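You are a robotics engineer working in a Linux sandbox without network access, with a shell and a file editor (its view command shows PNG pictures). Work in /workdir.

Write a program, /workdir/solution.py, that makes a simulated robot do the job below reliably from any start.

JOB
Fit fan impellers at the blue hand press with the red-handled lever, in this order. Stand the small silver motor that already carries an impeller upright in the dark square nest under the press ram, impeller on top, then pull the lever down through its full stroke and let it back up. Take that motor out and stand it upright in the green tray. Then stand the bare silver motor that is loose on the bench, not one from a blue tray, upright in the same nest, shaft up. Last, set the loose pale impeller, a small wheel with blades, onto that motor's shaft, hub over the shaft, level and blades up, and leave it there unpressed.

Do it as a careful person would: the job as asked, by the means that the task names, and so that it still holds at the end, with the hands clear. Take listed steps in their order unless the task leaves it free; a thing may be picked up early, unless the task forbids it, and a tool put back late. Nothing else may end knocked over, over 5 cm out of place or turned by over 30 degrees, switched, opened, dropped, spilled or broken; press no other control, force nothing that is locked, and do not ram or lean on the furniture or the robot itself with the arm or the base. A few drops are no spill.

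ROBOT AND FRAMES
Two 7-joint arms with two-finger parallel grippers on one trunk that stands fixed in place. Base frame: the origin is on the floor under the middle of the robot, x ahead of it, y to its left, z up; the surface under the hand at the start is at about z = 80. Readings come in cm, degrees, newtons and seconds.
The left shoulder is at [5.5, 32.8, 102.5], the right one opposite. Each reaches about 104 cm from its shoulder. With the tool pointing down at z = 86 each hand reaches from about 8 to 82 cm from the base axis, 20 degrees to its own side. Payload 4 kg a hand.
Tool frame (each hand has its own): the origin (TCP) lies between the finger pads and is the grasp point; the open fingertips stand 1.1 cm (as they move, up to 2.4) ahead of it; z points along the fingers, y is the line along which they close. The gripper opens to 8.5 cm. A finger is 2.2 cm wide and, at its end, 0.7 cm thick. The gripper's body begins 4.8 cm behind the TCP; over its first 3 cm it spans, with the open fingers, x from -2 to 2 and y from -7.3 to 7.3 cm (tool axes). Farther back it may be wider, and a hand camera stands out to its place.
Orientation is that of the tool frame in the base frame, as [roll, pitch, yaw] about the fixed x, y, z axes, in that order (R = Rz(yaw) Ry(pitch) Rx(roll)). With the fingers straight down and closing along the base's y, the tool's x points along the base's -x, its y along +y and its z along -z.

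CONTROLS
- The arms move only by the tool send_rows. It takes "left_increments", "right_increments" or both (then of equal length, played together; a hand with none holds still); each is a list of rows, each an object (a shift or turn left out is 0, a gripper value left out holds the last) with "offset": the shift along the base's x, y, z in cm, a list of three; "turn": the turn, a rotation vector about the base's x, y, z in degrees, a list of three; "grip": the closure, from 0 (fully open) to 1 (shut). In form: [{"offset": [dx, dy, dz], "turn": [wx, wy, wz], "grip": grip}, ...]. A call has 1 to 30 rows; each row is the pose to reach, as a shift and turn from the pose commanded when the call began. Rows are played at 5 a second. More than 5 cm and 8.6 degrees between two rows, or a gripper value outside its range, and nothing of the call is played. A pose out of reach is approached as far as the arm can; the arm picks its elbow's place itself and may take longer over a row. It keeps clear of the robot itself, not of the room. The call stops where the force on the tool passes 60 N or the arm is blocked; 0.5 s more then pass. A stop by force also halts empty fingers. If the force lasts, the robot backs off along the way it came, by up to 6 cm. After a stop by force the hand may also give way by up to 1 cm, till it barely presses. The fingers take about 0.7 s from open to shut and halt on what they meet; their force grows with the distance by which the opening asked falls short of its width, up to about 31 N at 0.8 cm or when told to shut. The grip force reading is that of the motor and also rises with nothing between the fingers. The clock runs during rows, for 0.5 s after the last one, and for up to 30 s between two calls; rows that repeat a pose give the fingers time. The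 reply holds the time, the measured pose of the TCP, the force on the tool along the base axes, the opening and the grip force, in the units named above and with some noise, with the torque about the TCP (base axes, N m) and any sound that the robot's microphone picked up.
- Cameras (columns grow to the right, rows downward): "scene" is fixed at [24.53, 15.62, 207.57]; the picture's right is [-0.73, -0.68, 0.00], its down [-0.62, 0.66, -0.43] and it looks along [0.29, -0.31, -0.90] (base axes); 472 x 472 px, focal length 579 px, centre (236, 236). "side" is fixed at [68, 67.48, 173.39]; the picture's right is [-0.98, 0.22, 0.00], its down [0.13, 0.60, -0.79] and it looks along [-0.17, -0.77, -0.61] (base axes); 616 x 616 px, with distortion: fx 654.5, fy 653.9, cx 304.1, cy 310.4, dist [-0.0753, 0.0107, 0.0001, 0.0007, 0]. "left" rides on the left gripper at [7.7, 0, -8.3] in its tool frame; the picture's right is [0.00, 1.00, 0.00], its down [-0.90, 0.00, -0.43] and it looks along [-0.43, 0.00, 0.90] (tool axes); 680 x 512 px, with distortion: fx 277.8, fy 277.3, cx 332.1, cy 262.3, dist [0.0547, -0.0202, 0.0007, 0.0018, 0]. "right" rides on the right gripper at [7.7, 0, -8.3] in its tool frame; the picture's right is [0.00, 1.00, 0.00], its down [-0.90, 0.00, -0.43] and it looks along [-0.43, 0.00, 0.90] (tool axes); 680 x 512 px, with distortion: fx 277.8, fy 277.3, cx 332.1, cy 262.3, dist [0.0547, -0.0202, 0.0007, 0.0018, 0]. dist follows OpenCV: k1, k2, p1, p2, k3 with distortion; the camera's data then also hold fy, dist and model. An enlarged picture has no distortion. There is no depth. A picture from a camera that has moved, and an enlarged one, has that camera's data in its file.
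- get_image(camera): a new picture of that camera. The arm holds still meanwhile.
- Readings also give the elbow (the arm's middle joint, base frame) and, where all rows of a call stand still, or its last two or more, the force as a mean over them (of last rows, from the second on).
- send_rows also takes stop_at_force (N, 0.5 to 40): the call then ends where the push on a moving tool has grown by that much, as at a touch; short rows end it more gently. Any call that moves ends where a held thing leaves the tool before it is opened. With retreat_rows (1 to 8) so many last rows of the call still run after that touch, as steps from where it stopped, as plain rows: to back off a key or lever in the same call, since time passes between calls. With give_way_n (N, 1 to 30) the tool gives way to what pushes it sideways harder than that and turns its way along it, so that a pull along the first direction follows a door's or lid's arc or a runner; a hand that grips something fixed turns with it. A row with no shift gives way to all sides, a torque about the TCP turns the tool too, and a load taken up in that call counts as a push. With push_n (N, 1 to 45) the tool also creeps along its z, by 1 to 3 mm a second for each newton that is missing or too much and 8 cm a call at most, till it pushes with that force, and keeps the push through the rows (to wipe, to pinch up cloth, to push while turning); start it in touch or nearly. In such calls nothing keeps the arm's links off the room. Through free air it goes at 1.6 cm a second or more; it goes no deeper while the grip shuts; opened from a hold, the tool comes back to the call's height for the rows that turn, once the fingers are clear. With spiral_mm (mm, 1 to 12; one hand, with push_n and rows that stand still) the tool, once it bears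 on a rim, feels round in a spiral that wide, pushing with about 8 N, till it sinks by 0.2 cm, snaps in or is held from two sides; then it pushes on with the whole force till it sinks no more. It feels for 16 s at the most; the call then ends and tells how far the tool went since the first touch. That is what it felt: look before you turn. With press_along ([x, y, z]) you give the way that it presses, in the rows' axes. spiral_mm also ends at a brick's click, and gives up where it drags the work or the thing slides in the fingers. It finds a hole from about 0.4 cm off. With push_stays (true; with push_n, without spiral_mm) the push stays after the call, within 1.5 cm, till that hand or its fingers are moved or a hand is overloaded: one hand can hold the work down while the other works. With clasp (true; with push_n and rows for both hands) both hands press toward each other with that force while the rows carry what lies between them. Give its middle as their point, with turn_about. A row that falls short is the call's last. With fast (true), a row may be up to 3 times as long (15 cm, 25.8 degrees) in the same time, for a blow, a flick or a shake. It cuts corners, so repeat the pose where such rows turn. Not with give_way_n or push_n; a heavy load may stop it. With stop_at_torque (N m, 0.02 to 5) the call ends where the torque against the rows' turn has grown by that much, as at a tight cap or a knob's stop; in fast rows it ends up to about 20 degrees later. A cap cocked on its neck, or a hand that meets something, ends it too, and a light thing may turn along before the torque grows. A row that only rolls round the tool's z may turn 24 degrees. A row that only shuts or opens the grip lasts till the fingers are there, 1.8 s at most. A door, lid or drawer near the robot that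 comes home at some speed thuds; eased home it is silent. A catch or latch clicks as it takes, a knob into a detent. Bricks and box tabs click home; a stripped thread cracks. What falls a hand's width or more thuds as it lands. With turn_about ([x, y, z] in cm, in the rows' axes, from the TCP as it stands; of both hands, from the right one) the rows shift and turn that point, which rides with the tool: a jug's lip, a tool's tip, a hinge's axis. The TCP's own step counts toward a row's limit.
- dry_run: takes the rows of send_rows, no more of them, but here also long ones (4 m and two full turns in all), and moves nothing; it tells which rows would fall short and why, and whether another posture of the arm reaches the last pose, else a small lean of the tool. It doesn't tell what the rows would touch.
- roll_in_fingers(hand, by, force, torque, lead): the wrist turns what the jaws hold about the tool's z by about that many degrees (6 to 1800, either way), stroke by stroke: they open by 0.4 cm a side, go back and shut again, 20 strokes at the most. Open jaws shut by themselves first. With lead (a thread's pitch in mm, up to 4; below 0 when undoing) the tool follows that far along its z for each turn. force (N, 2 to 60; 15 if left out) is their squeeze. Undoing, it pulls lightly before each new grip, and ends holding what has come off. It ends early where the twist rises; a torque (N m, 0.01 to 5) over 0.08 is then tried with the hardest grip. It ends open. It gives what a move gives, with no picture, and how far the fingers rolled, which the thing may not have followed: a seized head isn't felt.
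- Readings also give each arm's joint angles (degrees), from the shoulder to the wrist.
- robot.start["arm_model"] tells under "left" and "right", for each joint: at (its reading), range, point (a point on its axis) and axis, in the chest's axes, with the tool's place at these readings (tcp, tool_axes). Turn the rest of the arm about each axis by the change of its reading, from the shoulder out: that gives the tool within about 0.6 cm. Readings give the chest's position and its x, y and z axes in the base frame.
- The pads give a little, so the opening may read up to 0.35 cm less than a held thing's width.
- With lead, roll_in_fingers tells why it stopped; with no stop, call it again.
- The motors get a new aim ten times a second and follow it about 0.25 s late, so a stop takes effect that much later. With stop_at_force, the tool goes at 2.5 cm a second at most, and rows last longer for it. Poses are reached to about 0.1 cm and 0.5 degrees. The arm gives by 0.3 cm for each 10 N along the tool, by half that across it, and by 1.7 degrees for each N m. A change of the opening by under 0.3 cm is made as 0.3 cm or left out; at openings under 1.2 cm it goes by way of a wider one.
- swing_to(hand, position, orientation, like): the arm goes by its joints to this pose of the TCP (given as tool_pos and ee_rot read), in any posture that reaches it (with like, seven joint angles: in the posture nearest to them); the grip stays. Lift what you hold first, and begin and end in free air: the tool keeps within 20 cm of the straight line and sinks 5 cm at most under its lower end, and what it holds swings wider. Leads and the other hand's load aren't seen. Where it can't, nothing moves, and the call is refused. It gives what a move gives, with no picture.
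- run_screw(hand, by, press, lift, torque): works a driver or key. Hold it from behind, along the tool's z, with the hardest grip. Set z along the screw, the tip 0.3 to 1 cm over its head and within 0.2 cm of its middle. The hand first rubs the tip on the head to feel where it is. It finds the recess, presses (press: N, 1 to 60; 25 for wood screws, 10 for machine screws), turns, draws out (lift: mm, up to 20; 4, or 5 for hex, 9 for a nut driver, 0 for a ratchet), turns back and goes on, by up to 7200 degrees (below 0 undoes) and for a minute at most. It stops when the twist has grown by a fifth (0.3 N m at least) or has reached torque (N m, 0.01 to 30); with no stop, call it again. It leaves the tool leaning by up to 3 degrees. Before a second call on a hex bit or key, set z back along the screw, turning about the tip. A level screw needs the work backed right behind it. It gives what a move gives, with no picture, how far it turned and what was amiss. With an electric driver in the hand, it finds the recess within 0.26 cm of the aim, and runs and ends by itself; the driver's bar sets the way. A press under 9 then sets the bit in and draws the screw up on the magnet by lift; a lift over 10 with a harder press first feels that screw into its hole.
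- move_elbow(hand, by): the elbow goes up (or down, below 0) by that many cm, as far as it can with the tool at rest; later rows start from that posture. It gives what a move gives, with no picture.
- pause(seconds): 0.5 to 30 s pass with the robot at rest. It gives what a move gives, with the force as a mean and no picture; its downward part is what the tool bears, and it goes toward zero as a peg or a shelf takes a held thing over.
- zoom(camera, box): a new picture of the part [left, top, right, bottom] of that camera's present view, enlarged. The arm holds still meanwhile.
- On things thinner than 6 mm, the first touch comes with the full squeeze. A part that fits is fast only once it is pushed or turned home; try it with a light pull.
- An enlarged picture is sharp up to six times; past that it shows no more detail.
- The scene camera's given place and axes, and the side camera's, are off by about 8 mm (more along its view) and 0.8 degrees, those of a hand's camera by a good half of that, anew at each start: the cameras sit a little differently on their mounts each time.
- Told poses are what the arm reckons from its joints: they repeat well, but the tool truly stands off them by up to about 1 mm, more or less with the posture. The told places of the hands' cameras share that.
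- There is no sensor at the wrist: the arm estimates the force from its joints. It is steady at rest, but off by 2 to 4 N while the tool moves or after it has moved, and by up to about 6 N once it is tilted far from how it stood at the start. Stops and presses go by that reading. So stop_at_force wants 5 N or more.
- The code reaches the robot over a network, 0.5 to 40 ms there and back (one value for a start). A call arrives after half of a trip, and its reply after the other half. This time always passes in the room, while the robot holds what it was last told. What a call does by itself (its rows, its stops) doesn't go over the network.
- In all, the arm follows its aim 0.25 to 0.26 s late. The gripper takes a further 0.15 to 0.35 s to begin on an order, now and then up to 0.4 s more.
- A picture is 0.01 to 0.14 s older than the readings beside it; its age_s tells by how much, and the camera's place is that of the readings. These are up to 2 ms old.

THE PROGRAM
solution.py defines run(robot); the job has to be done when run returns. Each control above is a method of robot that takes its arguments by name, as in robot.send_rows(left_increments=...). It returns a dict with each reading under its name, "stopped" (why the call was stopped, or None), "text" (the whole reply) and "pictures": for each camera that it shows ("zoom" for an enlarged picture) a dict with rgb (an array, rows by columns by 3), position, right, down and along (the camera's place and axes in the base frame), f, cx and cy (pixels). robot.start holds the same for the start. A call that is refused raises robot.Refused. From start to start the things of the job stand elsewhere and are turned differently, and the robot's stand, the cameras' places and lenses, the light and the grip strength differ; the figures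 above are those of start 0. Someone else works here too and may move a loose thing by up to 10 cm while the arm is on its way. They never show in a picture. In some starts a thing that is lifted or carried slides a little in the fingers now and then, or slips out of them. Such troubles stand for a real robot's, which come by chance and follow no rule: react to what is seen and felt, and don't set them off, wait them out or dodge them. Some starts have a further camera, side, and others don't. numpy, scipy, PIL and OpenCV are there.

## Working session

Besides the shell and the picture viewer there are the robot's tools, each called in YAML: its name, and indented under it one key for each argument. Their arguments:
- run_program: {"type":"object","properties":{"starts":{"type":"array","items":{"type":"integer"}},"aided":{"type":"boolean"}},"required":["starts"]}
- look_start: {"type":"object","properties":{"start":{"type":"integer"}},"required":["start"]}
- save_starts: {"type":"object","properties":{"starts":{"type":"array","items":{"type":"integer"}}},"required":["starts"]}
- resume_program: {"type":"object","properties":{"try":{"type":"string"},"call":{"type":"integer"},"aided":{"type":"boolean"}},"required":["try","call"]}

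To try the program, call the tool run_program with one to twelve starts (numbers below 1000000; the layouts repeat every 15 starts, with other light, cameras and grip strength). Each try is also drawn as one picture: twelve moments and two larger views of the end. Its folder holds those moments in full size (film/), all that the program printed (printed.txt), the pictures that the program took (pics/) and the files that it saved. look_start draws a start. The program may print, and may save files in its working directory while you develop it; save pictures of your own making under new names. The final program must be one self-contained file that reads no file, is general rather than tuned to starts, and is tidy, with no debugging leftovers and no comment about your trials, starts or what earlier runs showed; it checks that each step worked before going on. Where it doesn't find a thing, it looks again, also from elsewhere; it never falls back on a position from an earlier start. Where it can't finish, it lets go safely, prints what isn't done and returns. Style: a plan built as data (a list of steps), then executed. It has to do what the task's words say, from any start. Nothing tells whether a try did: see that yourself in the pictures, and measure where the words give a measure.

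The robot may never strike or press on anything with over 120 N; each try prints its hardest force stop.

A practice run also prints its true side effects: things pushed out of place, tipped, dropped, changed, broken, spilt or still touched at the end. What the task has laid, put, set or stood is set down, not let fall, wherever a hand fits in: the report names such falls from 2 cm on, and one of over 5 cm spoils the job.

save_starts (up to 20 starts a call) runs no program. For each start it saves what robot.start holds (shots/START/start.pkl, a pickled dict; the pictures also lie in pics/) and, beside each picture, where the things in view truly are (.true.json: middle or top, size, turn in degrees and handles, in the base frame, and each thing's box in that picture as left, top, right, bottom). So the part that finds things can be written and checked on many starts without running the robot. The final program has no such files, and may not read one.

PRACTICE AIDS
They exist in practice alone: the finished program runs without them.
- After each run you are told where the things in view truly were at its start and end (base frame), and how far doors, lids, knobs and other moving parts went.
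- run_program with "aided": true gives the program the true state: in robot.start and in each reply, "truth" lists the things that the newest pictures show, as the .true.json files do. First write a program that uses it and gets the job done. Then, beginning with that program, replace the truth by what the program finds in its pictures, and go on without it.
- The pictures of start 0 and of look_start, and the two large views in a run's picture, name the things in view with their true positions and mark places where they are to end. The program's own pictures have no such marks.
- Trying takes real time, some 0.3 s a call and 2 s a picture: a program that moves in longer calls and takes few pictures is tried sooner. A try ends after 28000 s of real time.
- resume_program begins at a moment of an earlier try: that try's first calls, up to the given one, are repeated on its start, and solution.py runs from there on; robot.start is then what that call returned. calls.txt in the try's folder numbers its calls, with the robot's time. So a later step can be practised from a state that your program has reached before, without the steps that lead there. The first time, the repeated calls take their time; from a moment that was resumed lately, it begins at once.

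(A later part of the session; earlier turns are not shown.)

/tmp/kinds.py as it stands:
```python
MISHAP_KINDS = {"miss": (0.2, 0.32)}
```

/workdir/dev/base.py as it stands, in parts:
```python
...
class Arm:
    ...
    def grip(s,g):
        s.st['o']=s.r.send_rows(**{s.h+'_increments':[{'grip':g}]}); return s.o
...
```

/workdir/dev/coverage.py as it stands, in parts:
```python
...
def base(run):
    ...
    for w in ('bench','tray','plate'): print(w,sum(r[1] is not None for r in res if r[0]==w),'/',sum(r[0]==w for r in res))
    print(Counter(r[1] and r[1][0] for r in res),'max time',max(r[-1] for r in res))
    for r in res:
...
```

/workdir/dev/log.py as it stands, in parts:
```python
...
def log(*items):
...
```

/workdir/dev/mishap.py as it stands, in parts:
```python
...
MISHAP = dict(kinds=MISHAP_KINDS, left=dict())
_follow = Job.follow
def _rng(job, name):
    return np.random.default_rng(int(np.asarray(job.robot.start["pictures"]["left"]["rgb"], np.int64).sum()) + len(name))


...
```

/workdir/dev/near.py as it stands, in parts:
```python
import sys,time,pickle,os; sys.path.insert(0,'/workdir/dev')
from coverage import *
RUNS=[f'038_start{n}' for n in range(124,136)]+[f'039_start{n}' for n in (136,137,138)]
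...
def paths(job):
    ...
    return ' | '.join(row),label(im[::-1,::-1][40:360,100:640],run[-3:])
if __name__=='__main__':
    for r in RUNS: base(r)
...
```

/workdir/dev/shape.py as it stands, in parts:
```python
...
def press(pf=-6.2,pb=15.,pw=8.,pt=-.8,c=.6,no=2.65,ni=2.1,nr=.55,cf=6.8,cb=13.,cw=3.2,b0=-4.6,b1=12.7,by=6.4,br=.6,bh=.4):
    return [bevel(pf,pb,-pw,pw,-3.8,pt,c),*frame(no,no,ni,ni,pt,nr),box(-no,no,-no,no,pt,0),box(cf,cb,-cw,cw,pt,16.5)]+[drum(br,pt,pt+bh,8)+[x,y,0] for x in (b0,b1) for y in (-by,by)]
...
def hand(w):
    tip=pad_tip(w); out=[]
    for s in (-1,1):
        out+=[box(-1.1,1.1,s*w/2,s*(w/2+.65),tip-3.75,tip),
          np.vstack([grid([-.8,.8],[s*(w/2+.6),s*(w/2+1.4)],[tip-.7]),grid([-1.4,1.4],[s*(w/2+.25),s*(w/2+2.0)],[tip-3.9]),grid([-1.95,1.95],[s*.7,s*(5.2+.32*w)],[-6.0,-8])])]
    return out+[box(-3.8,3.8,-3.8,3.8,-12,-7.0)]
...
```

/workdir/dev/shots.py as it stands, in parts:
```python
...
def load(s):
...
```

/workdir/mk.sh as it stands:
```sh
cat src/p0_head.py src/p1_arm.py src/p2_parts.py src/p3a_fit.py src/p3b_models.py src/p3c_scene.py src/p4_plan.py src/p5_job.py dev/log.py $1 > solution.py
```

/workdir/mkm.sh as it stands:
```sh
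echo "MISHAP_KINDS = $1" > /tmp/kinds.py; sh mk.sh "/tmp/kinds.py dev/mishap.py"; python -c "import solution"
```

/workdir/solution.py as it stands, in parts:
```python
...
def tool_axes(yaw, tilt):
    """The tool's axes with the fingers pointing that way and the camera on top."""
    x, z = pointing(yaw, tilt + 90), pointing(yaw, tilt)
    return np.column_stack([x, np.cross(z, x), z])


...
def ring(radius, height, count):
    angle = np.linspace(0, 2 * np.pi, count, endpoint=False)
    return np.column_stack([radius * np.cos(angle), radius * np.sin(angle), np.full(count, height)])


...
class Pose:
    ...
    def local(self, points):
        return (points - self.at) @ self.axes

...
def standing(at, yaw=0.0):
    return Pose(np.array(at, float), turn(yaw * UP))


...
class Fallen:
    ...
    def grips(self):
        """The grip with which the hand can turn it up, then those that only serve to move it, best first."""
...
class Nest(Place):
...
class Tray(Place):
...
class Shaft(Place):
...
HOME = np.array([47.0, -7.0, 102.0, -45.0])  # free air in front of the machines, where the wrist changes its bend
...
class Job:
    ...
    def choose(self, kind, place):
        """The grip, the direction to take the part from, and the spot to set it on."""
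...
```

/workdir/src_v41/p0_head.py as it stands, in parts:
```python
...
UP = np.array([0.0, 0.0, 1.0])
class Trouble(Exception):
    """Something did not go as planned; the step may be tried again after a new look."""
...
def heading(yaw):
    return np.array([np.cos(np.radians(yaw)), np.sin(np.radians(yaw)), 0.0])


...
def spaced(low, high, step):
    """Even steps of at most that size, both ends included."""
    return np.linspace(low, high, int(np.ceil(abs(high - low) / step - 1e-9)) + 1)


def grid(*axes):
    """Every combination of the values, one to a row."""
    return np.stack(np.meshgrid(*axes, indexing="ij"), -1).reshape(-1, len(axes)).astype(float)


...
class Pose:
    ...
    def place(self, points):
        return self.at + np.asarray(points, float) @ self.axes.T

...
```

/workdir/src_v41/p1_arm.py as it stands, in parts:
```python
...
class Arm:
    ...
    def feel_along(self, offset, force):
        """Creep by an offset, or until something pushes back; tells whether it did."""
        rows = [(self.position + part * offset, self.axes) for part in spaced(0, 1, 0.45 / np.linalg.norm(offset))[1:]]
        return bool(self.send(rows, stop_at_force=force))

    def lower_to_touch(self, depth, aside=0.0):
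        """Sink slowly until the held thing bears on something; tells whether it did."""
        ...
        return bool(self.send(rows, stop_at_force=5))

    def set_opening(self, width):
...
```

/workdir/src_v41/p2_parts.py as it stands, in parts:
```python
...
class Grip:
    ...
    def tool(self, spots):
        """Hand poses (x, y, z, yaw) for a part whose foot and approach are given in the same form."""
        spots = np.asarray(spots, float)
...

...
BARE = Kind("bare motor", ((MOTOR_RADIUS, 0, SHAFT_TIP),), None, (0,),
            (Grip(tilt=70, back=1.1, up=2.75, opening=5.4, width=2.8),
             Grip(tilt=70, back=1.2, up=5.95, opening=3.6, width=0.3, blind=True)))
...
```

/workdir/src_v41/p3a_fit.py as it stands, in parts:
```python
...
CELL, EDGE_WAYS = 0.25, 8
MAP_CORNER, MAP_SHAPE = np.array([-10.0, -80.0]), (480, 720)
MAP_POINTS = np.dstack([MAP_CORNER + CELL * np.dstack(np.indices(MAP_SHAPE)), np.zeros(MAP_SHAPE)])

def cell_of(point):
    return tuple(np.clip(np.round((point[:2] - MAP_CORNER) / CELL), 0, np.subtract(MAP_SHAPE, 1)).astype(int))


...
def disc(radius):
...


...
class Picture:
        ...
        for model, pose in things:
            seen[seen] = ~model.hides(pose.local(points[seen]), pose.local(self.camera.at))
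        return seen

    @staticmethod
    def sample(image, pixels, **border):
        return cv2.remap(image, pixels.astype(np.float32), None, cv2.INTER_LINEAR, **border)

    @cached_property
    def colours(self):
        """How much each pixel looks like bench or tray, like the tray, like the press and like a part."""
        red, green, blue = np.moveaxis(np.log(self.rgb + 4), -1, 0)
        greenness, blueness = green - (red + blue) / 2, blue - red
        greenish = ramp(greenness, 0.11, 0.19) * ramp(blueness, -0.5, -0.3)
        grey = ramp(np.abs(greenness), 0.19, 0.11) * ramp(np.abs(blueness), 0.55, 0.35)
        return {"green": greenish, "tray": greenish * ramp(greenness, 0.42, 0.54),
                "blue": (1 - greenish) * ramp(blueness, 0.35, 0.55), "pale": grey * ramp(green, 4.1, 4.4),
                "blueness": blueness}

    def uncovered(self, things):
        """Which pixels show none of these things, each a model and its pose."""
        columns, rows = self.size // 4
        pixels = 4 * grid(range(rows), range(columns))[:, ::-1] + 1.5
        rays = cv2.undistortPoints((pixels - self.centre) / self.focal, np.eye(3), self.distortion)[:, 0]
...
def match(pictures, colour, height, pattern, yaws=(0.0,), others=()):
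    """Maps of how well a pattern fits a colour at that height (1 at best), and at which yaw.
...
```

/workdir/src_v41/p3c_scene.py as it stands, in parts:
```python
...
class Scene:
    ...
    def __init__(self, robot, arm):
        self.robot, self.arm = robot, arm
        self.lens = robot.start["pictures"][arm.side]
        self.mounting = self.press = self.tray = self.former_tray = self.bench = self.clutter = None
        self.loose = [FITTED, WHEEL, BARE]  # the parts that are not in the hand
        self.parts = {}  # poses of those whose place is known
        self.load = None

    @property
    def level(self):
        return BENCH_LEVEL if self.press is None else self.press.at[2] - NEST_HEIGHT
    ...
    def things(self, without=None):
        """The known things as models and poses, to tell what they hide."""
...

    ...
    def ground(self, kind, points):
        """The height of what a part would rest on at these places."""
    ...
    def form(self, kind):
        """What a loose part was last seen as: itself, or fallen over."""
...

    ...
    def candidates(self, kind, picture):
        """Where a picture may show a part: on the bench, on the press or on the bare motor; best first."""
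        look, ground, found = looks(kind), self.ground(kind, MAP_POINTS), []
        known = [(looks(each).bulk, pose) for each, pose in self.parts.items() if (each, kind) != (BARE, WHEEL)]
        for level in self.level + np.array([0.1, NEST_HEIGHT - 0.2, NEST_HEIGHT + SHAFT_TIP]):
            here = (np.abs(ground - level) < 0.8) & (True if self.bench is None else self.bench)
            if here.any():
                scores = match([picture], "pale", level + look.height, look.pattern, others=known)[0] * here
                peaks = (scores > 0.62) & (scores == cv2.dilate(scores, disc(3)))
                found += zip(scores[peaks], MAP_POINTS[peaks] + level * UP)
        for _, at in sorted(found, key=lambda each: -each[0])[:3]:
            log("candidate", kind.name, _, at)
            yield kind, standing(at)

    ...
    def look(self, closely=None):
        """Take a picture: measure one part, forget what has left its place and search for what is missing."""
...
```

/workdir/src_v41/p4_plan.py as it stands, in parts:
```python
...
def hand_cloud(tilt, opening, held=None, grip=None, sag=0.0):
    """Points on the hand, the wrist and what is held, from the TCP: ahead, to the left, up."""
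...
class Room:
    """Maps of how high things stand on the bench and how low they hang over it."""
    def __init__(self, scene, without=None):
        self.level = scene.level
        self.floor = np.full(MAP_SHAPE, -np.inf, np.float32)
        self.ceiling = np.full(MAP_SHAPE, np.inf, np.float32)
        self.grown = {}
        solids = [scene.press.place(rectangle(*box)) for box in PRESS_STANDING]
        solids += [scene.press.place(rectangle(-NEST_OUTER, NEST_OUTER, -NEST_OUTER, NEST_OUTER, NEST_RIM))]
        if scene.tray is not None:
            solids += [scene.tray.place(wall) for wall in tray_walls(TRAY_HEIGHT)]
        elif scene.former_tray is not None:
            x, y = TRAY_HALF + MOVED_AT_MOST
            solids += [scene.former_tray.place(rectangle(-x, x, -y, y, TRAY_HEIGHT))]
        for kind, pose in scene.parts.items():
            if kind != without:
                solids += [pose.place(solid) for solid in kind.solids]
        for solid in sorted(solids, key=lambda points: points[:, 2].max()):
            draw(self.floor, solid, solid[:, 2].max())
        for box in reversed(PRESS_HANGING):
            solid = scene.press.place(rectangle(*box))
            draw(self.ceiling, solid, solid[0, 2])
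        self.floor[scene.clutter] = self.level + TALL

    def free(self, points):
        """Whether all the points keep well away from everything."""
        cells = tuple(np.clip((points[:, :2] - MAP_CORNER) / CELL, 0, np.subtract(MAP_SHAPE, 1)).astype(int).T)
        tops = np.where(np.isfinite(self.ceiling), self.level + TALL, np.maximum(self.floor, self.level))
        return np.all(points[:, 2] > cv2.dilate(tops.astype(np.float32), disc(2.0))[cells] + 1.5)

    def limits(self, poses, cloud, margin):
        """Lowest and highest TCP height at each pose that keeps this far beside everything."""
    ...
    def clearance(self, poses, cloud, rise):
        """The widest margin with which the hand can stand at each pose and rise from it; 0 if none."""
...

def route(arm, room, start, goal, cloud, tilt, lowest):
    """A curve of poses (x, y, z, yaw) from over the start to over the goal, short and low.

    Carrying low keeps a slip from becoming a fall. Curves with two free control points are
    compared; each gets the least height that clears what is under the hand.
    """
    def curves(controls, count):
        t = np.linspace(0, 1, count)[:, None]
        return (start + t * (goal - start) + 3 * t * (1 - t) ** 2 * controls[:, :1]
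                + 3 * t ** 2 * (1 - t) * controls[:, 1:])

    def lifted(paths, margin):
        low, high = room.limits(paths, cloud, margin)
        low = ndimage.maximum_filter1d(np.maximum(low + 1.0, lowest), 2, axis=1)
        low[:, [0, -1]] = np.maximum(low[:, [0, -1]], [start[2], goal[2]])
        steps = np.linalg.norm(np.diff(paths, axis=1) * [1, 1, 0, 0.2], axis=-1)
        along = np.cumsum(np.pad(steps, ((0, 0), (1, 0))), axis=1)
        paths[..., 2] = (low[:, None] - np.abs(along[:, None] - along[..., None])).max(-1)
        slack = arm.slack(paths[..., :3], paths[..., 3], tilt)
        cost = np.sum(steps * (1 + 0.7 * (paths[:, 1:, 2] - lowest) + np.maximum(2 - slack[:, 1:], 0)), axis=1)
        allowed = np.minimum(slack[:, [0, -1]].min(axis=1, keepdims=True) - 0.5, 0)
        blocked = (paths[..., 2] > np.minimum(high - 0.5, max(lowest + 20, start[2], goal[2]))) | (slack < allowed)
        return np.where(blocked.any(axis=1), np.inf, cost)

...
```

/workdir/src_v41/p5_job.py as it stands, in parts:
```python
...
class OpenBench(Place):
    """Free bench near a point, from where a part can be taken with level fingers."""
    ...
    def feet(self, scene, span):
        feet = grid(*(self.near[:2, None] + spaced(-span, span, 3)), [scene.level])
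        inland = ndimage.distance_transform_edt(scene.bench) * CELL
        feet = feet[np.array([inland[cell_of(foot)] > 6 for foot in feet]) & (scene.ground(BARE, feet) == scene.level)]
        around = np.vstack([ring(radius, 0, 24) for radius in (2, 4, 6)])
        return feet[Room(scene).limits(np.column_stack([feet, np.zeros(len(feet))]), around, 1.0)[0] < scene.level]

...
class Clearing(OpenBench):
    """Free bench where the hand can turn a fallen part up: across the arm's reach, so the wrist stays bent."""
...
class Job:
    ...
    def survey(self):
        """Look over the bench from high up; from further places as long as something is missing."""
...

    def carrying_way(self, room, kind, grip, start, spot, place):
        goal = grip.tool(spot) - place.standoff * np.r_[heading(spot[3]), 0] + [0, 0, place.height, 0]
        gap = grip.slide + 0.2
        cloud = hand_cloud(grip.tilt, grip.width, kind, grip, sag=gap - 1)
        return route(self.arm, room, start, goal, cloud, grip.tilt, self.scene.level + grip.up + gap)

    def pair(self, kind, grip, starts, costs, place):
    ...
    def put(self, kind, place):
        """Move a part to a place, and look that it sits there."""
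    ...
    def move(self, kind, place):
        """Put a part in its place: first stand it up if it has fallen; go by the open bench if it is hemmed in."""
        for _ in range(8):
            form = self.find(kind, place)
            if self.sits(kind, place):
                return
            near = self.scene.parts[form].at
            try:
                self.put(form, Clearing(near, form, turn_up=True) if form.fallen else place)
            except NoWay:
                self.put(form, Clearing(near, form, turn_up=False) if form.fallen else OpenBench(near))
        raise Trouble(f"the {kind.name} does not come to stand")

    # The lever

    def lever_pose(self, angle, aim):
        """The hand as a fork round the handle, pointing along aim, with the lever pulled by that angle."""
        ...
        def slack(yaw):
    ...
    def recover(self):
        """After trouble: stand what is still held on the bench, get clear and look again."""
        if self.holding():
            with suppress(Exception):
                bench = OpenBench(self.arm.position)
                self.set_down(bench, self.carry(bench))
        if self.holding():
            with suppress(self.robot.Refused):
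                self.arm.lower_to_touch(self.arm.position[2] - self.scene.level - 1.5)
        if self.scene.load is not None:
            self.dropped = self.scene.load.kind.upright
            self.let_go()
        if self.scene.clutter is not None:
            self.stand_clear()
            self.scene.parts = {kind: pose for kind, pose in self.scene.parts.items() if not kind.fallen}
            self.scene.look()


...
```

```bash
cd /workdir && python - <<'E'
import sys; sys.path.insert(0,'dev'); from sub import *
sub('p3a_fit.py',('''def cell_of(point):
    return tuple(np.clip(np.round((point[:2] - MAP_CORNER) / CELL), 0, np.subtract(MAP_SHAPE, 1)).astype(int))
''','''def cell_of(points):
    cells = np.clip(np.round((points[..., :2] - MAP_CORNER) / CELL), 0, np.subtract(MAP_SHAPE, 1)).astype(int)
    return cells[..., 0], cells[..., 1]
'''))
sub('p4_plan.py',
('''        self.level = scene.level
        self.floor''','''        self.level, self.open_bench = scene.level, scene.bench & ~scene.clutter
        self.floor'''),
('''    def free(self, points):
        """Whether all the points keep well away from everything."""
        cells = tuple(np.clip((points[:, :2] - MAP_CORNER) / CELL, 0, np.subtract(MAP_SHAPE, 1)).astype(int).T)
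''','''    @cached_property
    def leeway(self):
        """How far each place is from the bench's edge and from unknown things."""
        return ndimage.distance_transform_edt(self.open_bench) * CELL

    def free(self, points):
        """Whether all the points keep well away from everything."""
'''),
('disc(2.0))[cells] + 1.5)','disc(2.0))[cell_of(points)] + 1.5)'),
('def route(arm, room, start, goal, cloud, tilt, lowest):','def route(arm, room, start, goal, cloud, tilt, lowest, leeway=0.0):'),
('''    Carrying low keeps a slip from becoming a fall. Curves with two free control points are
    compared; each gets the least height that clears what is under the hand.
''','''    Carrying low keeps a slip from becoming a fall, and leeway leaves room to pick the part up again.
    Curves with two free control points are compared; each gets the least height that clears what
    is under the hand.
'''),
('''        cost = np.sum(steps * (1 + 0.7 * (paths[:, 1:, 2] - lowest) + np.maximum(2 - slack[:, 1:], 0)), axis=1)
''','''        cramped = np.maximum(2 - slack, 0) + 0.4 * np.maximum(leeway - room.leeway[cell_of(paths)], 0)
        cost = np.sum(steps * (1 + 0.7 * (paths[..., 2] - lowest) + cramped)[:, 1:], axis=1)
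'''))
sub('p5_job.py',
('''        feet = grid(*(self.near[:2, None] + spaced(-span, span, 3)), [scene.level])
        inland = ndimage.distance_transform_edt(scene.bench) * CELL
        feet = feet[np.array([inland[cell_of(foot)] > 6 for foot in feet]) & (scene.ground(BARE, feet) == scene.level)]
''','''        feet, room = grid(*(self.near[:2, None] + spaced(-span, span, 3)), [scene.level]), Room(scene)
        feet = feet[(room.leeway[cell_of(feet)] > 6) & (scene.ground(BARE, feet) == scene.level)]
'''),
('return feet[Room(scene).limits(','return feet[room.limits('),
('''    def carrying_way(self, room, kind, grip, start, spot, place):
''','''    def carrying_way(self, room, kind, grip, start, spot, place):
        """The way for a held part; one that stands against something is first lifted and drawn back."""
'''),
('''        return route(self.arm, room, start, goal, cloud, grip.tilt, self.scene.level + grip.up + gap)
''','''        for back in (0, 3):
            path = route(self.arm, room, start - back * np.r_[heading(start[3]), 0], goal, cloud, grip.tilt,
                         lowest=self.scene.level + grip.up + gap, leeway=11)
            if path is not None:
                return np.vstack([np.r_[start[:2], path[0, 2], start[3]], path])
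        return None
'''),
('''            except NoWay:
                self.put(form, Clearing(near, form, turn_up=False) if form.fallen else OpenBench(near))
''','''            except NoWay:
                try:
                    self.put(form, Clearing(near, form, turn_up=False) if form.fallen else OpenBench(near))
                except NoWay:
                    self.survey()
                    raise
'''),
('''            self.dropped = self.scene.load.kind.upright
''','''            self.dropped, self.scene.lost_at = self.scene.load.kind.upright, self.arm.position
'''))
sub('p3c_scene.py',
('''        self.load = None

    @property''','''        self.load = None
        self.lost_at = None  # where a part last left the fingers

    @property'''),
('''        for level in self.level + np.array([0.1, NEST''','''        likely = 0 if self.lost_at is None else np.exp(-np.sum((MAP_POINTS - self.lost_at)[..., :2] ** 2, -1) / 12 ** 2)
        for level in self.level + np.array([0.1, NEST'''),
('''                scores = match([picture], "pale", level + look.height, look.pattern, others=known)[0] * here
''','''                scores = match([picture], "pale", level + look.height, look.pattern, others=known)[0]
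                scores = ((scores + 0.15 * likely) * here).astype(np.float32)
'''))
E
sh mk.sh && time python dev/near.py
```

```text
124 motor min 25.8 <7: 0.00 z 4.2 | press min  8.8 <7: 0.00 z 4.4 | bare  min 16.7 <7: 0.00 z 4.0 | impel min 22.7 <7: 0.00 z 2.8
125 motor min 25.5 <7: 0.00 z 4.5 | press min 10.0 <7: 0.00 z 3.5 | bare  min 25.3 <7: 0.00 z 3.6 | impel min 19.5 <7: 0.00 z 2.3
126 motor min 25.8 <7: 0.00 z 5.1 | press min 10.3 <7: 0.00 z 3.4 | bare  min 24.1 <7: 0.00 z 3.6 | impel min 18.2 <7: 0.00 z 2.1
127 motor min 25.5 <7: 0.00 z 4.7 | press min 14.3 <7: 0.00 z 3.7 | bare  min 11.2 <7: 0.00 z 5.4 | impel min 25.4 <7: 0.00 z 2.3
128 motor min 25.5 <7: 0.00 z 3.7 | press min 10.6 <7: 0.00 z 3.7 | bare  min 13.9 <7: 0.00 z 3.8 | impel min 26.4 <7: 0.00 z 2.1
129 motor min 25.8 <7: 0.00 z 4.5 | press min  9.4 <7: 0.00 z 3.8 | bare  min 18.6 <7: 0.00 z 4.3 | impel min 25.3 <7: 0.00 z 2.2
130 motor min 25.5 <7: 0.00 z 4.9 | press min  7.9 <7: 0.00 z 4.4 | bare  min 22.0 <7: 0.00 z 3.4 | impel min 13.8 <7: 0.00 z 2.5
131 motor min 25.8 <7: 0.00 z 4.8 | press min 10.5 <7: 0.00 z 3.9 | bare  min 25.8 <7: 0.00 z 4.6 | impel min 22.0 <7: 0.00 z 2.1
132 motor min 25.5 <7: 0.00 z 3.9 | press min 10.5 <7: 0.00 z 3.9 | bare  min 25.5 <7: 0.00 z 4.4 | impel min 18.2 <7: 0.00 z 2.5
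133 motor min 25.3 <7: 0.00 z 6.1 | press min 10.3 <7: 0.00 z 4.8 | bare  min 18.5 <7: 0.00 z 3.6 | impel min 21.3 <7: 0.00 z 2.5
134 motor min 25.8 <7: 0.00 z 3.8 | press min 11.2 <7: 0.00 z 4.0 | bare  min 25.8 <7: 0.00 z 3.6 | impel min 23.4 <7: 0.00 z 2.0
135 motor min 24.3 <7: 0.00 z 5.6 | press min  9.0 <7: 0.00 z 4.2 | bare  min 17.4 <7: 0.00 z 3.6 | impel min 23.2 <7: 0.00 z 2.2
136 motor min 25.5 <7: 0.00 z 5.8 | press min  9.4 <7: 0.00 z 4.5 | bare  min 25.5 <7: 0.00 z 4.2 | impel min 21.6 <7: 0.00 z 2.5
137 motor min 25.8 <7: 0.00 z 4.9 | press min 10.8 <7: 0.00 z 3.9 | impel min 14.0 <7: 0.00 z 2.4
138 motor min 25.5 <7: 0.00 z 4.6 | press min  9.5 <7: 0.00 z 4.0 | bare  min 25.5 <7: 0.00 z 3.7 | impel min 21.0 <7: 0.00 z 2.4
real	0m8.599s
user	0m13.772s
sys	0m2.381s
```

View /workdir/v/t.png

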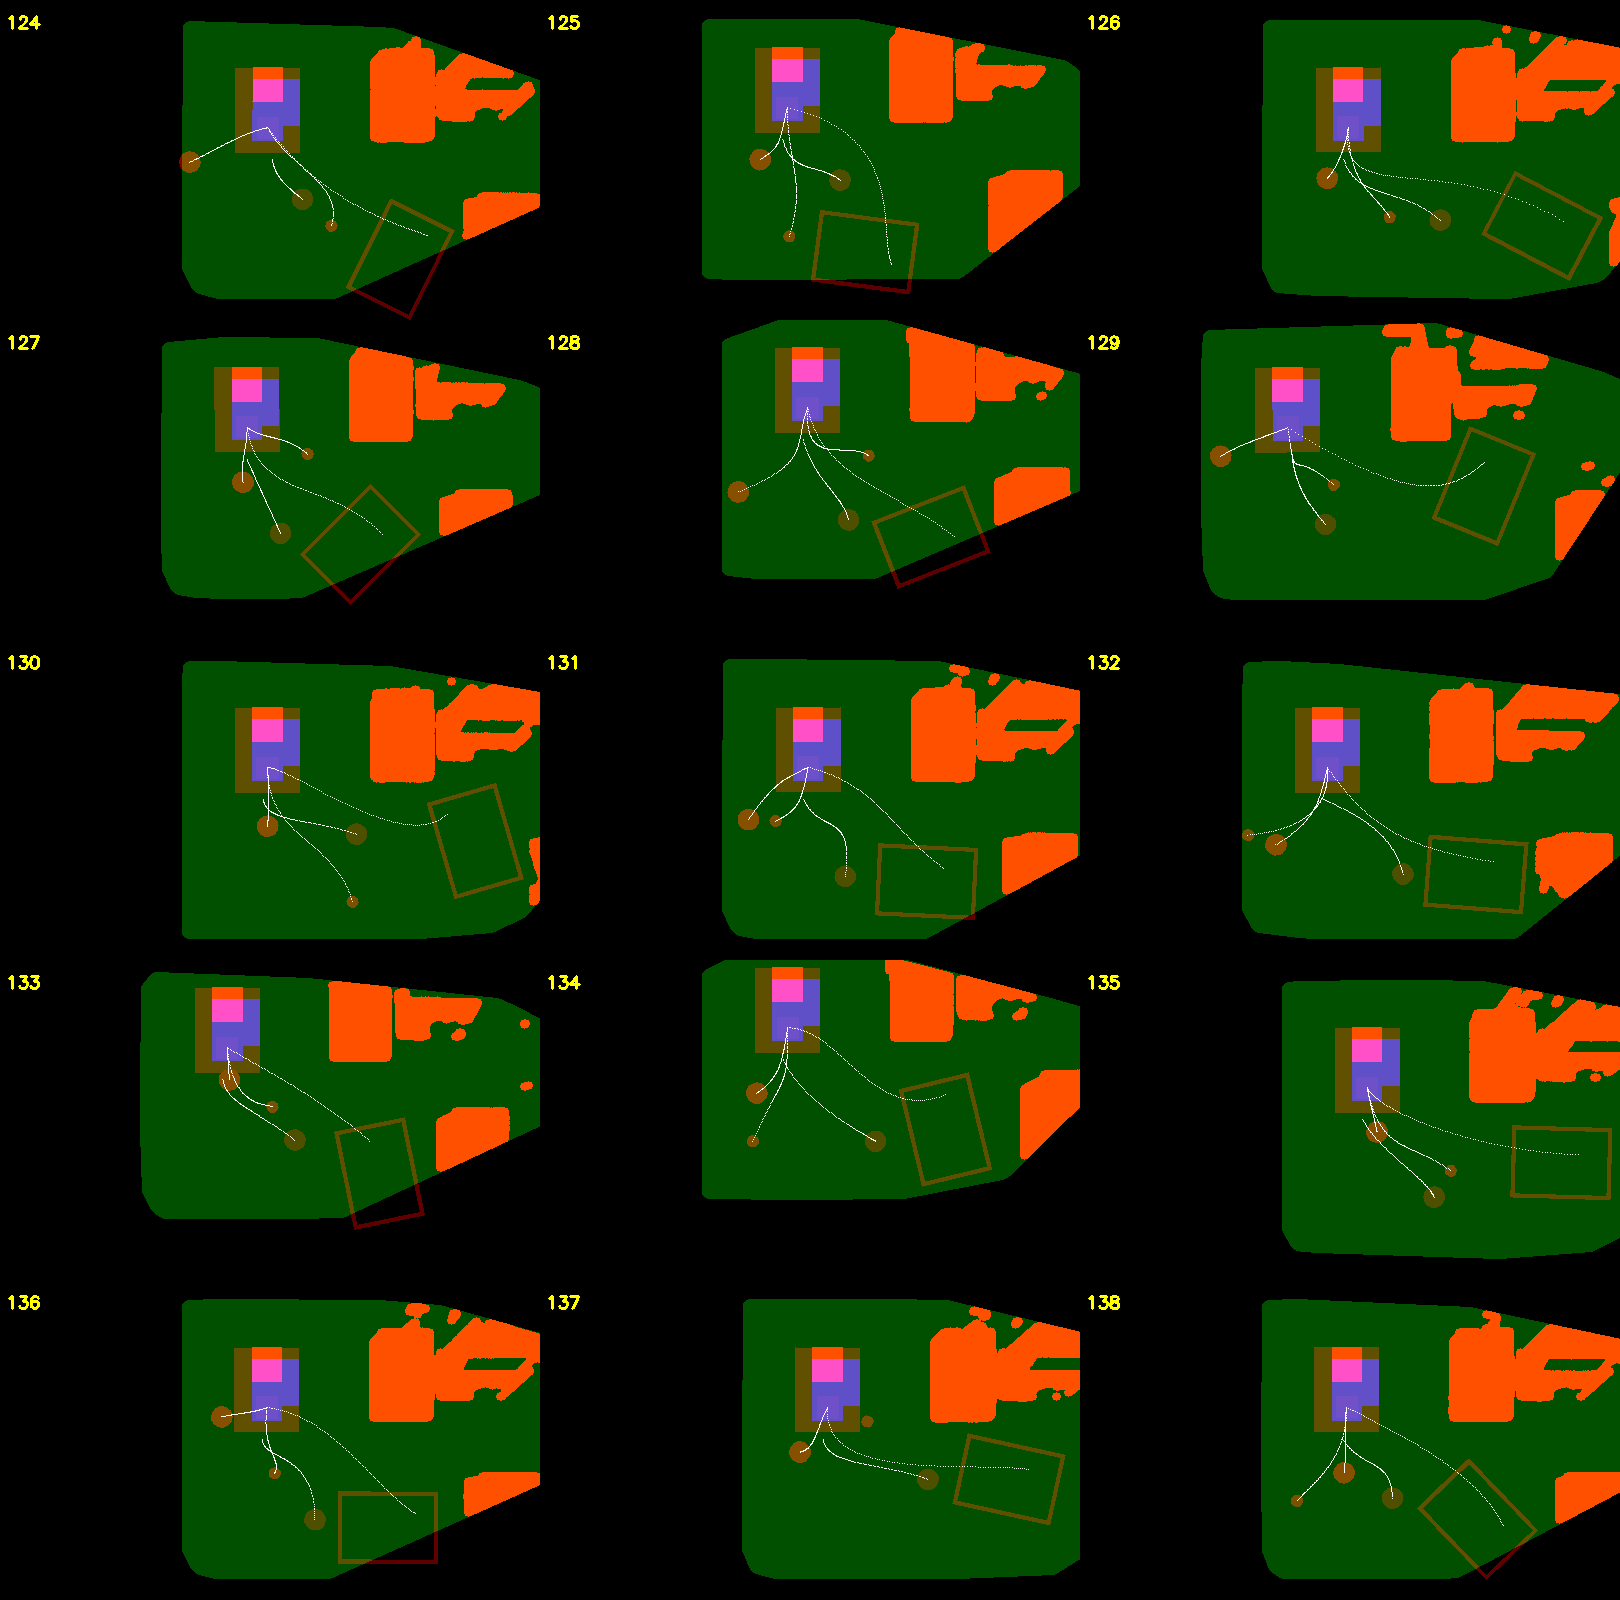

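```bash
cd /workdir && python - <<'E'
import sys; sys.path.insert(0,'dev'); from sub import *
sub('p3c_scene.py',
('''        for level in self.level + np.array([0.1, NEST''','''        within = True if self.bench is None else (cv2.dilate(np.uint8(self.bench), disc(2)) > 0) | (ground > self.level)
        for level in self.level + np.array([0.1, NEST'''),
('''(np.abs(ground - level) < 0.8) & (True if self.bench is None else self.bench)''','''(np.abs(ground - level) < 0.8) & within'''))
E
sh mk.sh; cat > dev/against.py <<'E'
import sys; sys.path.insert(0,'/workdir/dev')
from near import *
def one(a):
    run,name,seed=a; job=base(run); sc=job.scene; kind=KINDS[name]; rng=np.random.default_rng(seed); up=kind.upright
    job.arm.reply=dict(job.arm.reply,left_tool_pos=list(S.HOME[:3]),left_ee_rot=list(S.Rotation.from_matrix(S.tool_axes(S.HOME[3],70)).as_euler('xyz',degrees=True)))
    sc.parts.pop(S.FITTED); sc.parts.pop(up,None)
    if up is S.WHEEL: sc.parts[S.BARE]=S.standing(sc.press.at)
    dist=S.ndimage.distance_transform_edt(~sc.clutter)*S.CELL
    loc=sc.press.local(S.MAP_POINTS+80*S.UP); r=2.6 if up is S.WHEEL else 1.4
    ok=(dist>r)&(dist<r+2)&sc.bench&(loc[...,0]<-3)&(loc[...,0]>-12)&(loc[...,1]>-42)&(sc.ground(kind,S.MAP_POINTS)==sc.level)
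    pts=S.MAP_POINTS[ok]
    room=S.Room(sc)
    for _ in range(100):
        at=pts[rng.integers(len(pts))]+sc.level*S.UP
        if (room.floor[S.cell_of(at+S.ring(1.4,0,12))]<80).all(): break
    sc.parts[kind]=S.standing(at); place={S.PRESSED:S.Tray(),S.BARE:S.Nest(),S.WHEEL:S.Shaft(),S.FITTED:S.Nest()}[up]
    t=time.time()
    for n,p in enumerate((place,S.OpenBench(at))):
        try: g,y,s=job.choose(kind,p); return n,kind.grips.index(g),run,sc.press.local(at).round(1),time.time()-t
        except S.NoWay: pass
    return None,None,run,sc.press.local(at).round(1),time.time()-t
if __name__=='__main__':
    from collections import Counter
    for name in sys.argv[1:]:
        res=Pool(2).map(one,[(r,name,100*i+j) for i,r in enumerate(RUNS) for j in range(3)])
        print(name,Counter((r[0],r[1]) for r in res),'max time',round(max(r[-1] for r in res),1))
        print([ (r[2][-3:],r[3][:2].tolist()) for r in res if r[0] is None])
E
time python dev/against.py "pressed motor"; cp solution.py /tmp/new.py; cp solution_v41.py solution.py; sed -i 's/S.cell_of(at+S.ring(1.4,0,12))/tuple(np.array([S.cell_of(q) for q in at+S.ring(1.4,0,12)]).T)/' dev/against.py; python dev/against.py "pressed motor"; cp /tmp/new.py solution.py
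```

```text
pressed motor Counter({(0, 0): 22, (0, 1): 17, (None, None): 6}) max time 0.6
[('124', [-4.9, -40.4]), ('127', [-6.9, -33.1]), ('128', [-5.7, -42.0]), ('134', [-4.4, -41.7]), ('134', [-5.4, -28.9]), ('135', [-6.5, -38.1])]
pressed motor Counter({(None, None): 28, (0, 0): 11, (0, 1): 5, (1, 0): 1}) max time 5.9
[('124', [-5.4, -35.4]), ('124', [-5.9, -25.7]), ('124', [-4.9, -40.4]), ('125', [-6.1, -39.8]), ('125', [-5.9, -36.0]), ('126', [-6.3, -28.3]), ('127', [-6.9, -33.1]), ('127', [-6.4, -35.1]), ('127', [-5.1, -41.6]), ('128', [-5.7, -42.0]), ('128', [-5.2, -31.5]), ('129', [-5.1, -41.1]), ('130', [-6.2, -37.0]), ('130', [-6.2, -37.0]), ('131', [-6.3, -38.3]), ('132', [-5.9, -26.5]), ('133', [-5.5, -30.8]), ('133', [-5.2, -25.8]), ('134', [-6.2, -39.9]), ('134', [-4.4, -41.7]), ('134', [-5.4, -28.9]), ('135', [-6.0, -32.3]), ('135', [-6.5, -38.1]), ('135', [-6.2, -28.8]), ('136', [-5.2, -31.9]), ('136', [-5.2, -36.6]), ('137', [-4.5, -24.7]), ('137', [-4.2, -24.7])]
real	0m10.621s
user	0m16.873s
sys	0m2.421s
```

```bash
cd /workdir && cat >> dev/mishap.py <<'E'
_carry2 = Job.carry


def _carry_and_park(self, place, spot=None):
    """Leave the part against the nearest corner of the clutter."""
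    kind, grip, scene = self.scene.load.kind, self.scene.load.grip, self.scene
    name = "park " + kind.name
    if name not in MISHAP["kinds"] or not MISHAP["left"].get(name, 1) or not place.final:
        return _carry2(self, place, spot)
    MISHAP["left"][name] = 0
    rng, room = _rng(self, name), Room(scene)
    gap = ndimage.distance_transform_edt(~scene.clutter) * CELL
    local = scene.press.local(MAP_POINTS + scene.level * UP)
    low, high = MISHAP["kinds"][name]
    feet = MAP_POINTS[(gap > low) & (gap < high) & (local[..., 0] < -4) & (local[..., 0] > -10) & (local[..., 1] > -32)]
    cloud = hand_cloud(grip.tilt, grip.width, kind, grip)
    for _ in range(40):
        yaw = rng.uniform(-50, -15)
        end = grip.tool(np.r_[feet[rng.integers(len(feet))] + scene.level * UP, yaw])
        before = end + np.r_[2 * UP - 4 * heading(yaw), 0]
        path = route(self.arm, room, self.here, before, cloud, grip.tilt, before[2])
        if path is not None and room.clearance(end[None], hand_cloud(grip.tilt, 4.5), 2)[0] > 0:
            _follow(self, np.vstack([self.here, path, before]), (grip.tilt, grip.tilt), 1.8)
            self.arm.feel_along(4 * heading(yaw) - 1.5 * UP, 8)
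            self.arm.lower_to_touch(1.5)
            self.arm.set_opening(4.5)
            log("MISHAP", name, end)
            raise Trouble("practice mishap")
    return _carry2(self, place, spot)


Job.carry = _carry_and_park
E
sh mkm.sh '{"park pressed motor": (1.8, 2.6)}'
```

```text
(no output)
```

run_program:
  starts: [141,153,154,155]

```text
start 141: the program ran to its end; ended at 343 s after 227 calls; force stops 0; side effects: none; picture: runs/042_start141/film.png
truly, at the start (base frame, cm): motor with loose impeller middle [55.2, 13.2, 82.6], turned -124.0 degrees; arbor press nest top [68.0, 8.0, 83.8], turned -90.0 degrees; arbor press lever middle [74.5, 2.0, 116.3], turned to -0.0 degrees (shut 0.0, open 100.0); passed tray top [43.4, -40.5, 80.4], turned -118.0 degrees; untested small motor middle [45.5, -2.4, 82.6], turned 126.0 degrees; unchecked impeller middle [44.8, -15.0, 80.8], turned -134.0 degrees; passed tray middle [43.4, -40.5, 81.5], turned -118.0 degrees; motor tester ram middle [70.0, -25.0, 103.9], slid to 0.0 (shut 0.0, open 8.5); impeller middle [55.2, 13.2, 85.5], slid to 0.0 (shut 0.0, open 0.5); arbor press ram middle [68.0, 8.0, 106.5], slid to -0.0 (shut 0.0, open 6.0); motor tester power switch middle [67.5, -37.7, 84.8], turned to 0.0 degrees (shut 0.0, open 70.0); motor tester start button middle [68.1, -43.0, 84.5], slid to -0.0 (shut 0.0, open 0.4); motor reject tray middle [40.0, -64.3, 82.5], turned 0.0 degrees
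truly, at the end (base frame, cm): motor with loose impeller middle [42.0, -47.7, 83.0], turned -176.0 degrees; arbor press nest top [68.0, 8.0, 83.8], turned -90.0 degrees; arbor press lever middle [74.5, 2.0, 116.3], turned to -0.0 degrees (shut 0.0, open 100.0); passed tray top [43.4, -40.5, 80.4], turned -118.0 degrees; untested small motor middle [68.0, 8.1, 86.4], turned 92.0 degrees; unchecked impeller middle [67.9, 8.1, 89.9], turned -101.0 degrees; arbor press ram middle [68.0, 8.0, 106.5], slid to 0.0 (shut 0.0, open 6.0); motor tester ram middle [70.0, -25.0, 103.9], slid to 0.0 (shut 0.0, open 8.5); motor bench tools drawer middle [42.0, -18.0, 69.0], slid to 0.0 (shut 0.0, open 35.2); motor reject tray middle [40.0, -64.3, 82.5], turned 0.0 degrees; impeller middle [42.0, -47.7, 85.4], slid to 0.5 (shut 0.0, open 0.5)
truly, parts that move: arbor press lever turns from 0 (shut) to 100 (open) degrees: -0 at the start, -0 to 100 on the way, -0 at the end; motor tester ram slides from 0 (shut) to 85 (open) mm: 0 at the start, 0 to 0 on the way, 0 at the end; impeller slides from 0 (shut) to 5 (open) mm: 0 at the start, 0 to 5 on the way, 5 at the end; arbor press ram slides from 0 (shut) to 60 (open) mm: -0 at the start, -0 to 60 on the way, 0 at the end; motor tester power switch turns from 0 (shut) to 70 (open) degrees: 0 at the start, 0 to 0 on the way, 0 at the end; motor tester start button slides from 0 (shut) to 4 (open) mm: -0 at the start, -0 to -0 on the way, -0 at the end; impeller balancer power switch turns from 0 (shut) to 70 (open) degrees: 0 at the start, 0 to 0 on the way, 0 at the end; motor bench tools drawer slides from 0 (shut) to 352 (open) mm: 0 at the start, 0 to 0 on the way, 0 at the end
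Trouble while trying to stand that motor in the green tray: practice mishap.
Trouble while trying to stand that motor in the green tray: the arm fell short of its aim.
Trouble while trying to stand the bare motor in the nest: the arm was stopped: stopped in row 8 (left hand): the held thing left the tool; the commanded pose is now the measured one.
Trouble while trying to set the loose impeller on that shaft: the arm was stopped: stopped in row 17 (left hand): the held thing left the tool; the commanded pose is now the measured one.
The job is done.

start 153: the program ran to its end; ended at 413 s after 247 calls; force stops 0; side effects: none; picture: runs/042_start153/film.png
truly, at the start (base frame, cm): motor with loose impeller middle [51.6, 8.8, 82.6], turned -58.0 degrees; arbor press nest top [68.0, 8.0, 83.8], turned -90.0 degrees; arbor press lever middle [74.5, 2.0, 116.3], turned to -0.0 degrees (shut 0.0, open 100.0); passed tray top [39.9, -24.6, 80.4], turned -136.0 degrees; untested small motor middle [44.6, 20.5, 82.6], turned 142.0 degrees; unchecked impeller middle [45.3, -3.3, 80.8], turned 5.0 degrees; passed tray middle [39.9, -24.6, 81.5], turned -136.0 degrees; motor tester ram middle [70.0, -25.0, 103.9], slid to 0.0 (shut 0.0, open 8.5); motor reject tray middle [40.0, -51.1, 82.5], turned 0.0 degrees; impeller middle [51.6, 8.8, 85.5], slid to 0.0 (shut 0.0, open 0.5); arbor press ram middle [68.0, 8.0, 106.5], slid to -0.0 (shut 0.0, open 6.0); motor tester power switch middle [67.5, -37.7, 84.8], turned to 0.0 degrees (shut 0.0, open 70.0); motor tester start button middle [68.1, -43.0, 84.5], slid to -0.0 (shut 0.0, open 0.4)
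truly, at the end (base frame, cm): motor with loose impeller middle [36.1, -33.0, 83.0], turned -63.0 degrees; arbor press nest top [68.0, 8.0, 83.8], turned -90.0 degrees; arbor press lever middle [74.5, 2.0, 116.3], turned to -0.0 degrees (shut 0.0, open 100.0); passed tray top [39.9, -24.6, 80.4], turned -136.0 degrees; untested small motor middle [68.0, 7.9, 86.4], turned 102.0 degrees; unchecked impeller middle [68.0, 7.9, 89.9], turned 72.0 degrees; arbor press ram middle [68.0, 8.0, 106.5], slid to 0.0 (shut 0.0, open 6.0); motor tester ram middle [70.0, -25.0, 103.9], slid to 0.0 (shut 0.0, open 8.5); motor bench tools drawer middle [42.0, -18.0, 69.0], slid to 0.0 (shut 0.0, open 35.2); passed tray middle [39.9, -24.6, 81.5], turned -136.0 degrees; motor reject tray middle [40.0, -51.1, 82.5], turned 0.0 degrees; to check tray middle [38.0, -76.1, 81.5], turned -90.0 degrees
truly, parts that move: arbor press lever turns from 0 (shut) to 100 (open) degrees: -0 at the start, -0 to 100 on the way, -0 at the end; motor tester ram slides from 0 (shut) to 85 (open) mm: 0 at the start, 0 to 0 on the way, 0 at the end; impeller slides from 0 (shut) to 5 (open) mm: 0 at the start, 0 to 5 on the way, 5 at the end; arbor press ram slides from 0 (shut) to 60 (open) mm: -0 at the start, -0 to 60 on the way, 0 at the end; motor tester power switch turns from 0 (shut) to 70 (open) degrees: 0 at the start, 0 to 0 on the way, 0 at the end; motor tester start button slides from 0 (shut) to 4 (open) mm: -0 at the start, -0 to -0 on the way, -0 at the end; impeller balancer power switch turns from 0 (shut) to 70 (open) degrees: 0 at the start, 0 to 0 on the way, 0 at the end; motor bench tools drawer slides from 0 (shut) to 352 (open) mm: 0 at the start, 0 to 0 on the way, 0 at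 the end
Trouble while trying to stand the motor that carries an impeller in the nest: the arm was stopped: stopped in row 8 (left hand): the held thing left the tool; the commanded pose is now the measured one.
Trouble while trying to stand the motor that carries an impeller in the nest: the arm was stopped: stopped in row 11 (left hand): the held thing left the tool; the commanded pose is now the measured one.
Trouble while trying to stand that motor in the green tray: practice mishap.
The job is done.

start 154: the program ran to its end; ended at 250 s after 162 calls; force stops 0; side effects: none; picture: runs/042_start154/film.png
truly, at the start (base frame, cm): motor with loose impeller middle [59.3, 27.4, 82.6], turned 174.0 degrees; arbor press nest top [68.0, 8.0, 83.8], turned -90.0 degrees; arbor press lever middle [74.5, 2.0, 116.3], turned to -0.0 degrees (shut 0.0, open 100.0); passed tray top [35.1, -25.1, 80.4], turned 153.0 degrees; untested small motor middle [43.4, -8.0, 82.6], turned -25.0 degrees; unchecked impeller middle [50.0, -0.7, 80.8], turned 171.0 degrees; passed tray middle [35.1, -25.1, 81.5], turned 153.0 degrees; motor reject tray middle [40.0, -47.8, 82.5], turned 0.0 degrees; motor tester ram middle [70.0, -25.0, 103.9], slid to 0.0 (shut 0.0, open 8.5); impeller middle [59.3, 27.4, 85.5], slid to 0.0 (shut 0.0, open 0.5); arbor press ram middle [68.0, 8.0, 106.5], slid to -0.0 (shut 0.0, open 6.0); motor tester power switch middle [67.5, -37.7, 84.8], turned to 0.0 degrees (shut 0.0, open 70.0); motor tester start button middle [68.1, -43.0, 84.5], slid to -0.0 (shut 0.0, open 0.4)
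truly, at the end (base frame, cm): motor with loose impeller middle [41.1, -31.9, 83.0], turned 95.0 degrees; arbor press nest top [68.0, 8.0, 83.8], turned -90.0 degrees; arbor press lever middle [74.5, 2.0, 116.3], turned to -0.0 degrees (shut 0.0, open 100.0); passed tray top [35.1, -25.1, 80.4], turned 154.0 degrees; untested small motor middle [68.0, 8.0, 86.4], turned 50.0 degrees; unchecked impeller middle [68.0, 8.0, 89.9], turned 150.0 degrees; arbor press ram middle [68.0, 8.0, 106.5], slid to 0.0 (shut 0.0, open 6.0); motor tester ram middle [70.0, -25.0, 103.9], slid to 0.0 (shut 0.0, open 8.5); motor bench tools drawer middle [42.0, -18.0, 69.0], slid to 0.0 (shut 0.0, open 35.2); passed tray middle [35.1, -25.1, 81.5], turned 154.0 degrees; to check tray middle [38.0, -72.8, 81.5], turned -90.0 degrees; impeller middle [41.1, -31.9, 85.4], slid to 0.5 (shut 0.0, open 0.5); motor reject tray middle [40.0, -47.8, 82.5], turned 0.0 degrees
truly, parts that move: arbor press lever turns from 0 (shut) to 100 (open) degrees: -0 at the start, -0 to 100 on the way, -0 at the end; motor tester ram slides from 0 (shut) to 85 (open) mm: 0 at the start, 0 to 0 on the way, 0 at the end; impeller slides from 0 (shut) to 5 (open) mm: 0 at the start, 0 to 5 on the way, 5 at the end; arbor press ram slides from 0 (shut) to 60 (open) mm: -0 at the start, -0 to 60 on the way, 0 at the end; motor tester power switch turns from 0 (shut) to 70 (open) degrees: 0 at the start, 0 to 0 on the way, 0 at the end; motor tester start button slides from 0 (shut) to 4 (open) mm: -0 at the start, -0 to -0 on the way, -0 at the end; impeller balancer power switch turns from 0 (shut) to 70 (open) degrees: 0 at the start, 0 to 0 on the way, 0 at the end; motor bench tools drawer slides from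 0 (shut) to 352 (open) mm: 0 at the start, 0 to 0 on the way, 0 at the end
Trouble while trying to stand that motor in the green tray: practice mishap.
The job is done.

start 155: the program ran to its end; ended at 287 s after 186 calls; force stops 0; side effects: none; picture: runs/042_start155/film.png
truly, at the start (base frame, cm): motor with loose impeller middle [60.0, 19.8, 82.6], turned -91.0 degrees; arbor press nest top [73.0, 13.0, 83.8], turned -90.0 degrees; arbor press lever middle [79.5, 7.0, 116.3], turned to -0.0 degrees (shut 0.0, open 100.0); passed tray top [36.9, -6.4, 80.4], turned 83.0 degrees; untested small motor middle [40.8, 12.5, 82.6], turned 114.0 degrees; unchecked impeller middle [54.9, -0.2, 80.8], turned 118.0 degrees; motor reject tray middle [45.0, -44.3, 82.5], turned 0.0 degrees; impeller middle [60.0, 19.8, 85.5], slid to 0.0 (shut 0.0, open 0.5); motor tester ram middle [75.0, -20.0, 103.9], slid to 0.0 (shut 0.0, open 8.5); arbor press ram middle [73.0, 13.0, 106.5], slid to -0.0 (shut 0.0, open 6.0); passed tray middle [36.9, -6.4, 81.5], turned 83.0 degrees; motor tester power switch middle [72.5, -32.7, 84.8], turned to 0.0 degrees (shut 0.0, open 70.0)
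truly, at the end (base frame, cm): motor with loose impeller middle [34.0, -11.7, 83.0], turned -164.0 degrees; arbor press nest top [73.0, 13.0, 83.8], turned -90.0 degrees; arbor press lever middle [79.5, 7.0, 116.3], turned to -0.0 degrees (shut 0.0, open 100.0); passed tray top [36.9, -6.4, 80.4], turned 83.0 degrees; untested small motor middle [73.0, 13.1, 86.4], turned -156.0 degrees; unchecked impeller middle [73.0, 13.2, 89.9], turned -151.0 degrees; arbor press ram middle [73.0, 13.0, 106.5], slid to 0.0 (shut 0.0, open 6.0); passed tray middle [36.9, -6.4, 81.5], turned 83.0 degrees; motor tester ram middle [75.0, -20.0, 103.9], slid to 0.0 (shut 0.0, open 8.5); impeller middle [34.0, -11.7, 85.4], slid to 0.5 (shut 0.0, open 0.5); motor bench tools drawer middle [47.0, -13.0, 69.0], slid to 0.0 (shut 0.0, open 35.2); to check tray middle [43.0, -69.3, 81.5], turned -90.0 degrees
truly, parts that move: arbor press lever turns from 0 (shut) to 100 (open) degrees: -0 at the start, -0 to 100 on the way, -0 at the end; impeller slides from 0 (shut) to 5 (open) mm: 0 at the start, 0 to 5 on the way, 5 at the end; motor tester ram slides from 0 (shut) to 85 (open) mm: 0 at the start, 0 to 0 on the way, 0 at the end; arbor press ram slides from 0 (shut) to 60 (open) mm: -0 at the start, -0 to 60 on the way, 0 at the end; motor tester power switch turns from 0 (shut) to 70 (open) degrees: 0 at the start, 0 to 0 on the way, 0 at the end; impeller balancer power switch turns from 0 (shut) to 70 (open) degrees: 0 at the start, 0 to 0 on the way, 0 at the end; motor bench tools drawer slides from 0 (shut) to 352 (open) mm: 0 at the start, 0 to 0 on the way, 0 at the end; motor tester start button slides from 0 (shut) to 4 (open) mm: -0 at the start, -0 to -0 on the way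, -0 at the end
Trouble while trying to stand that motor in the green tray: practice mishap.
Trouble while trying to set the loose impeller on that shaft: the arm was stopped: stopped in row 13 (left hand): the held thing left the tool; the commanded pose is now the measured one.
The job is done.
```

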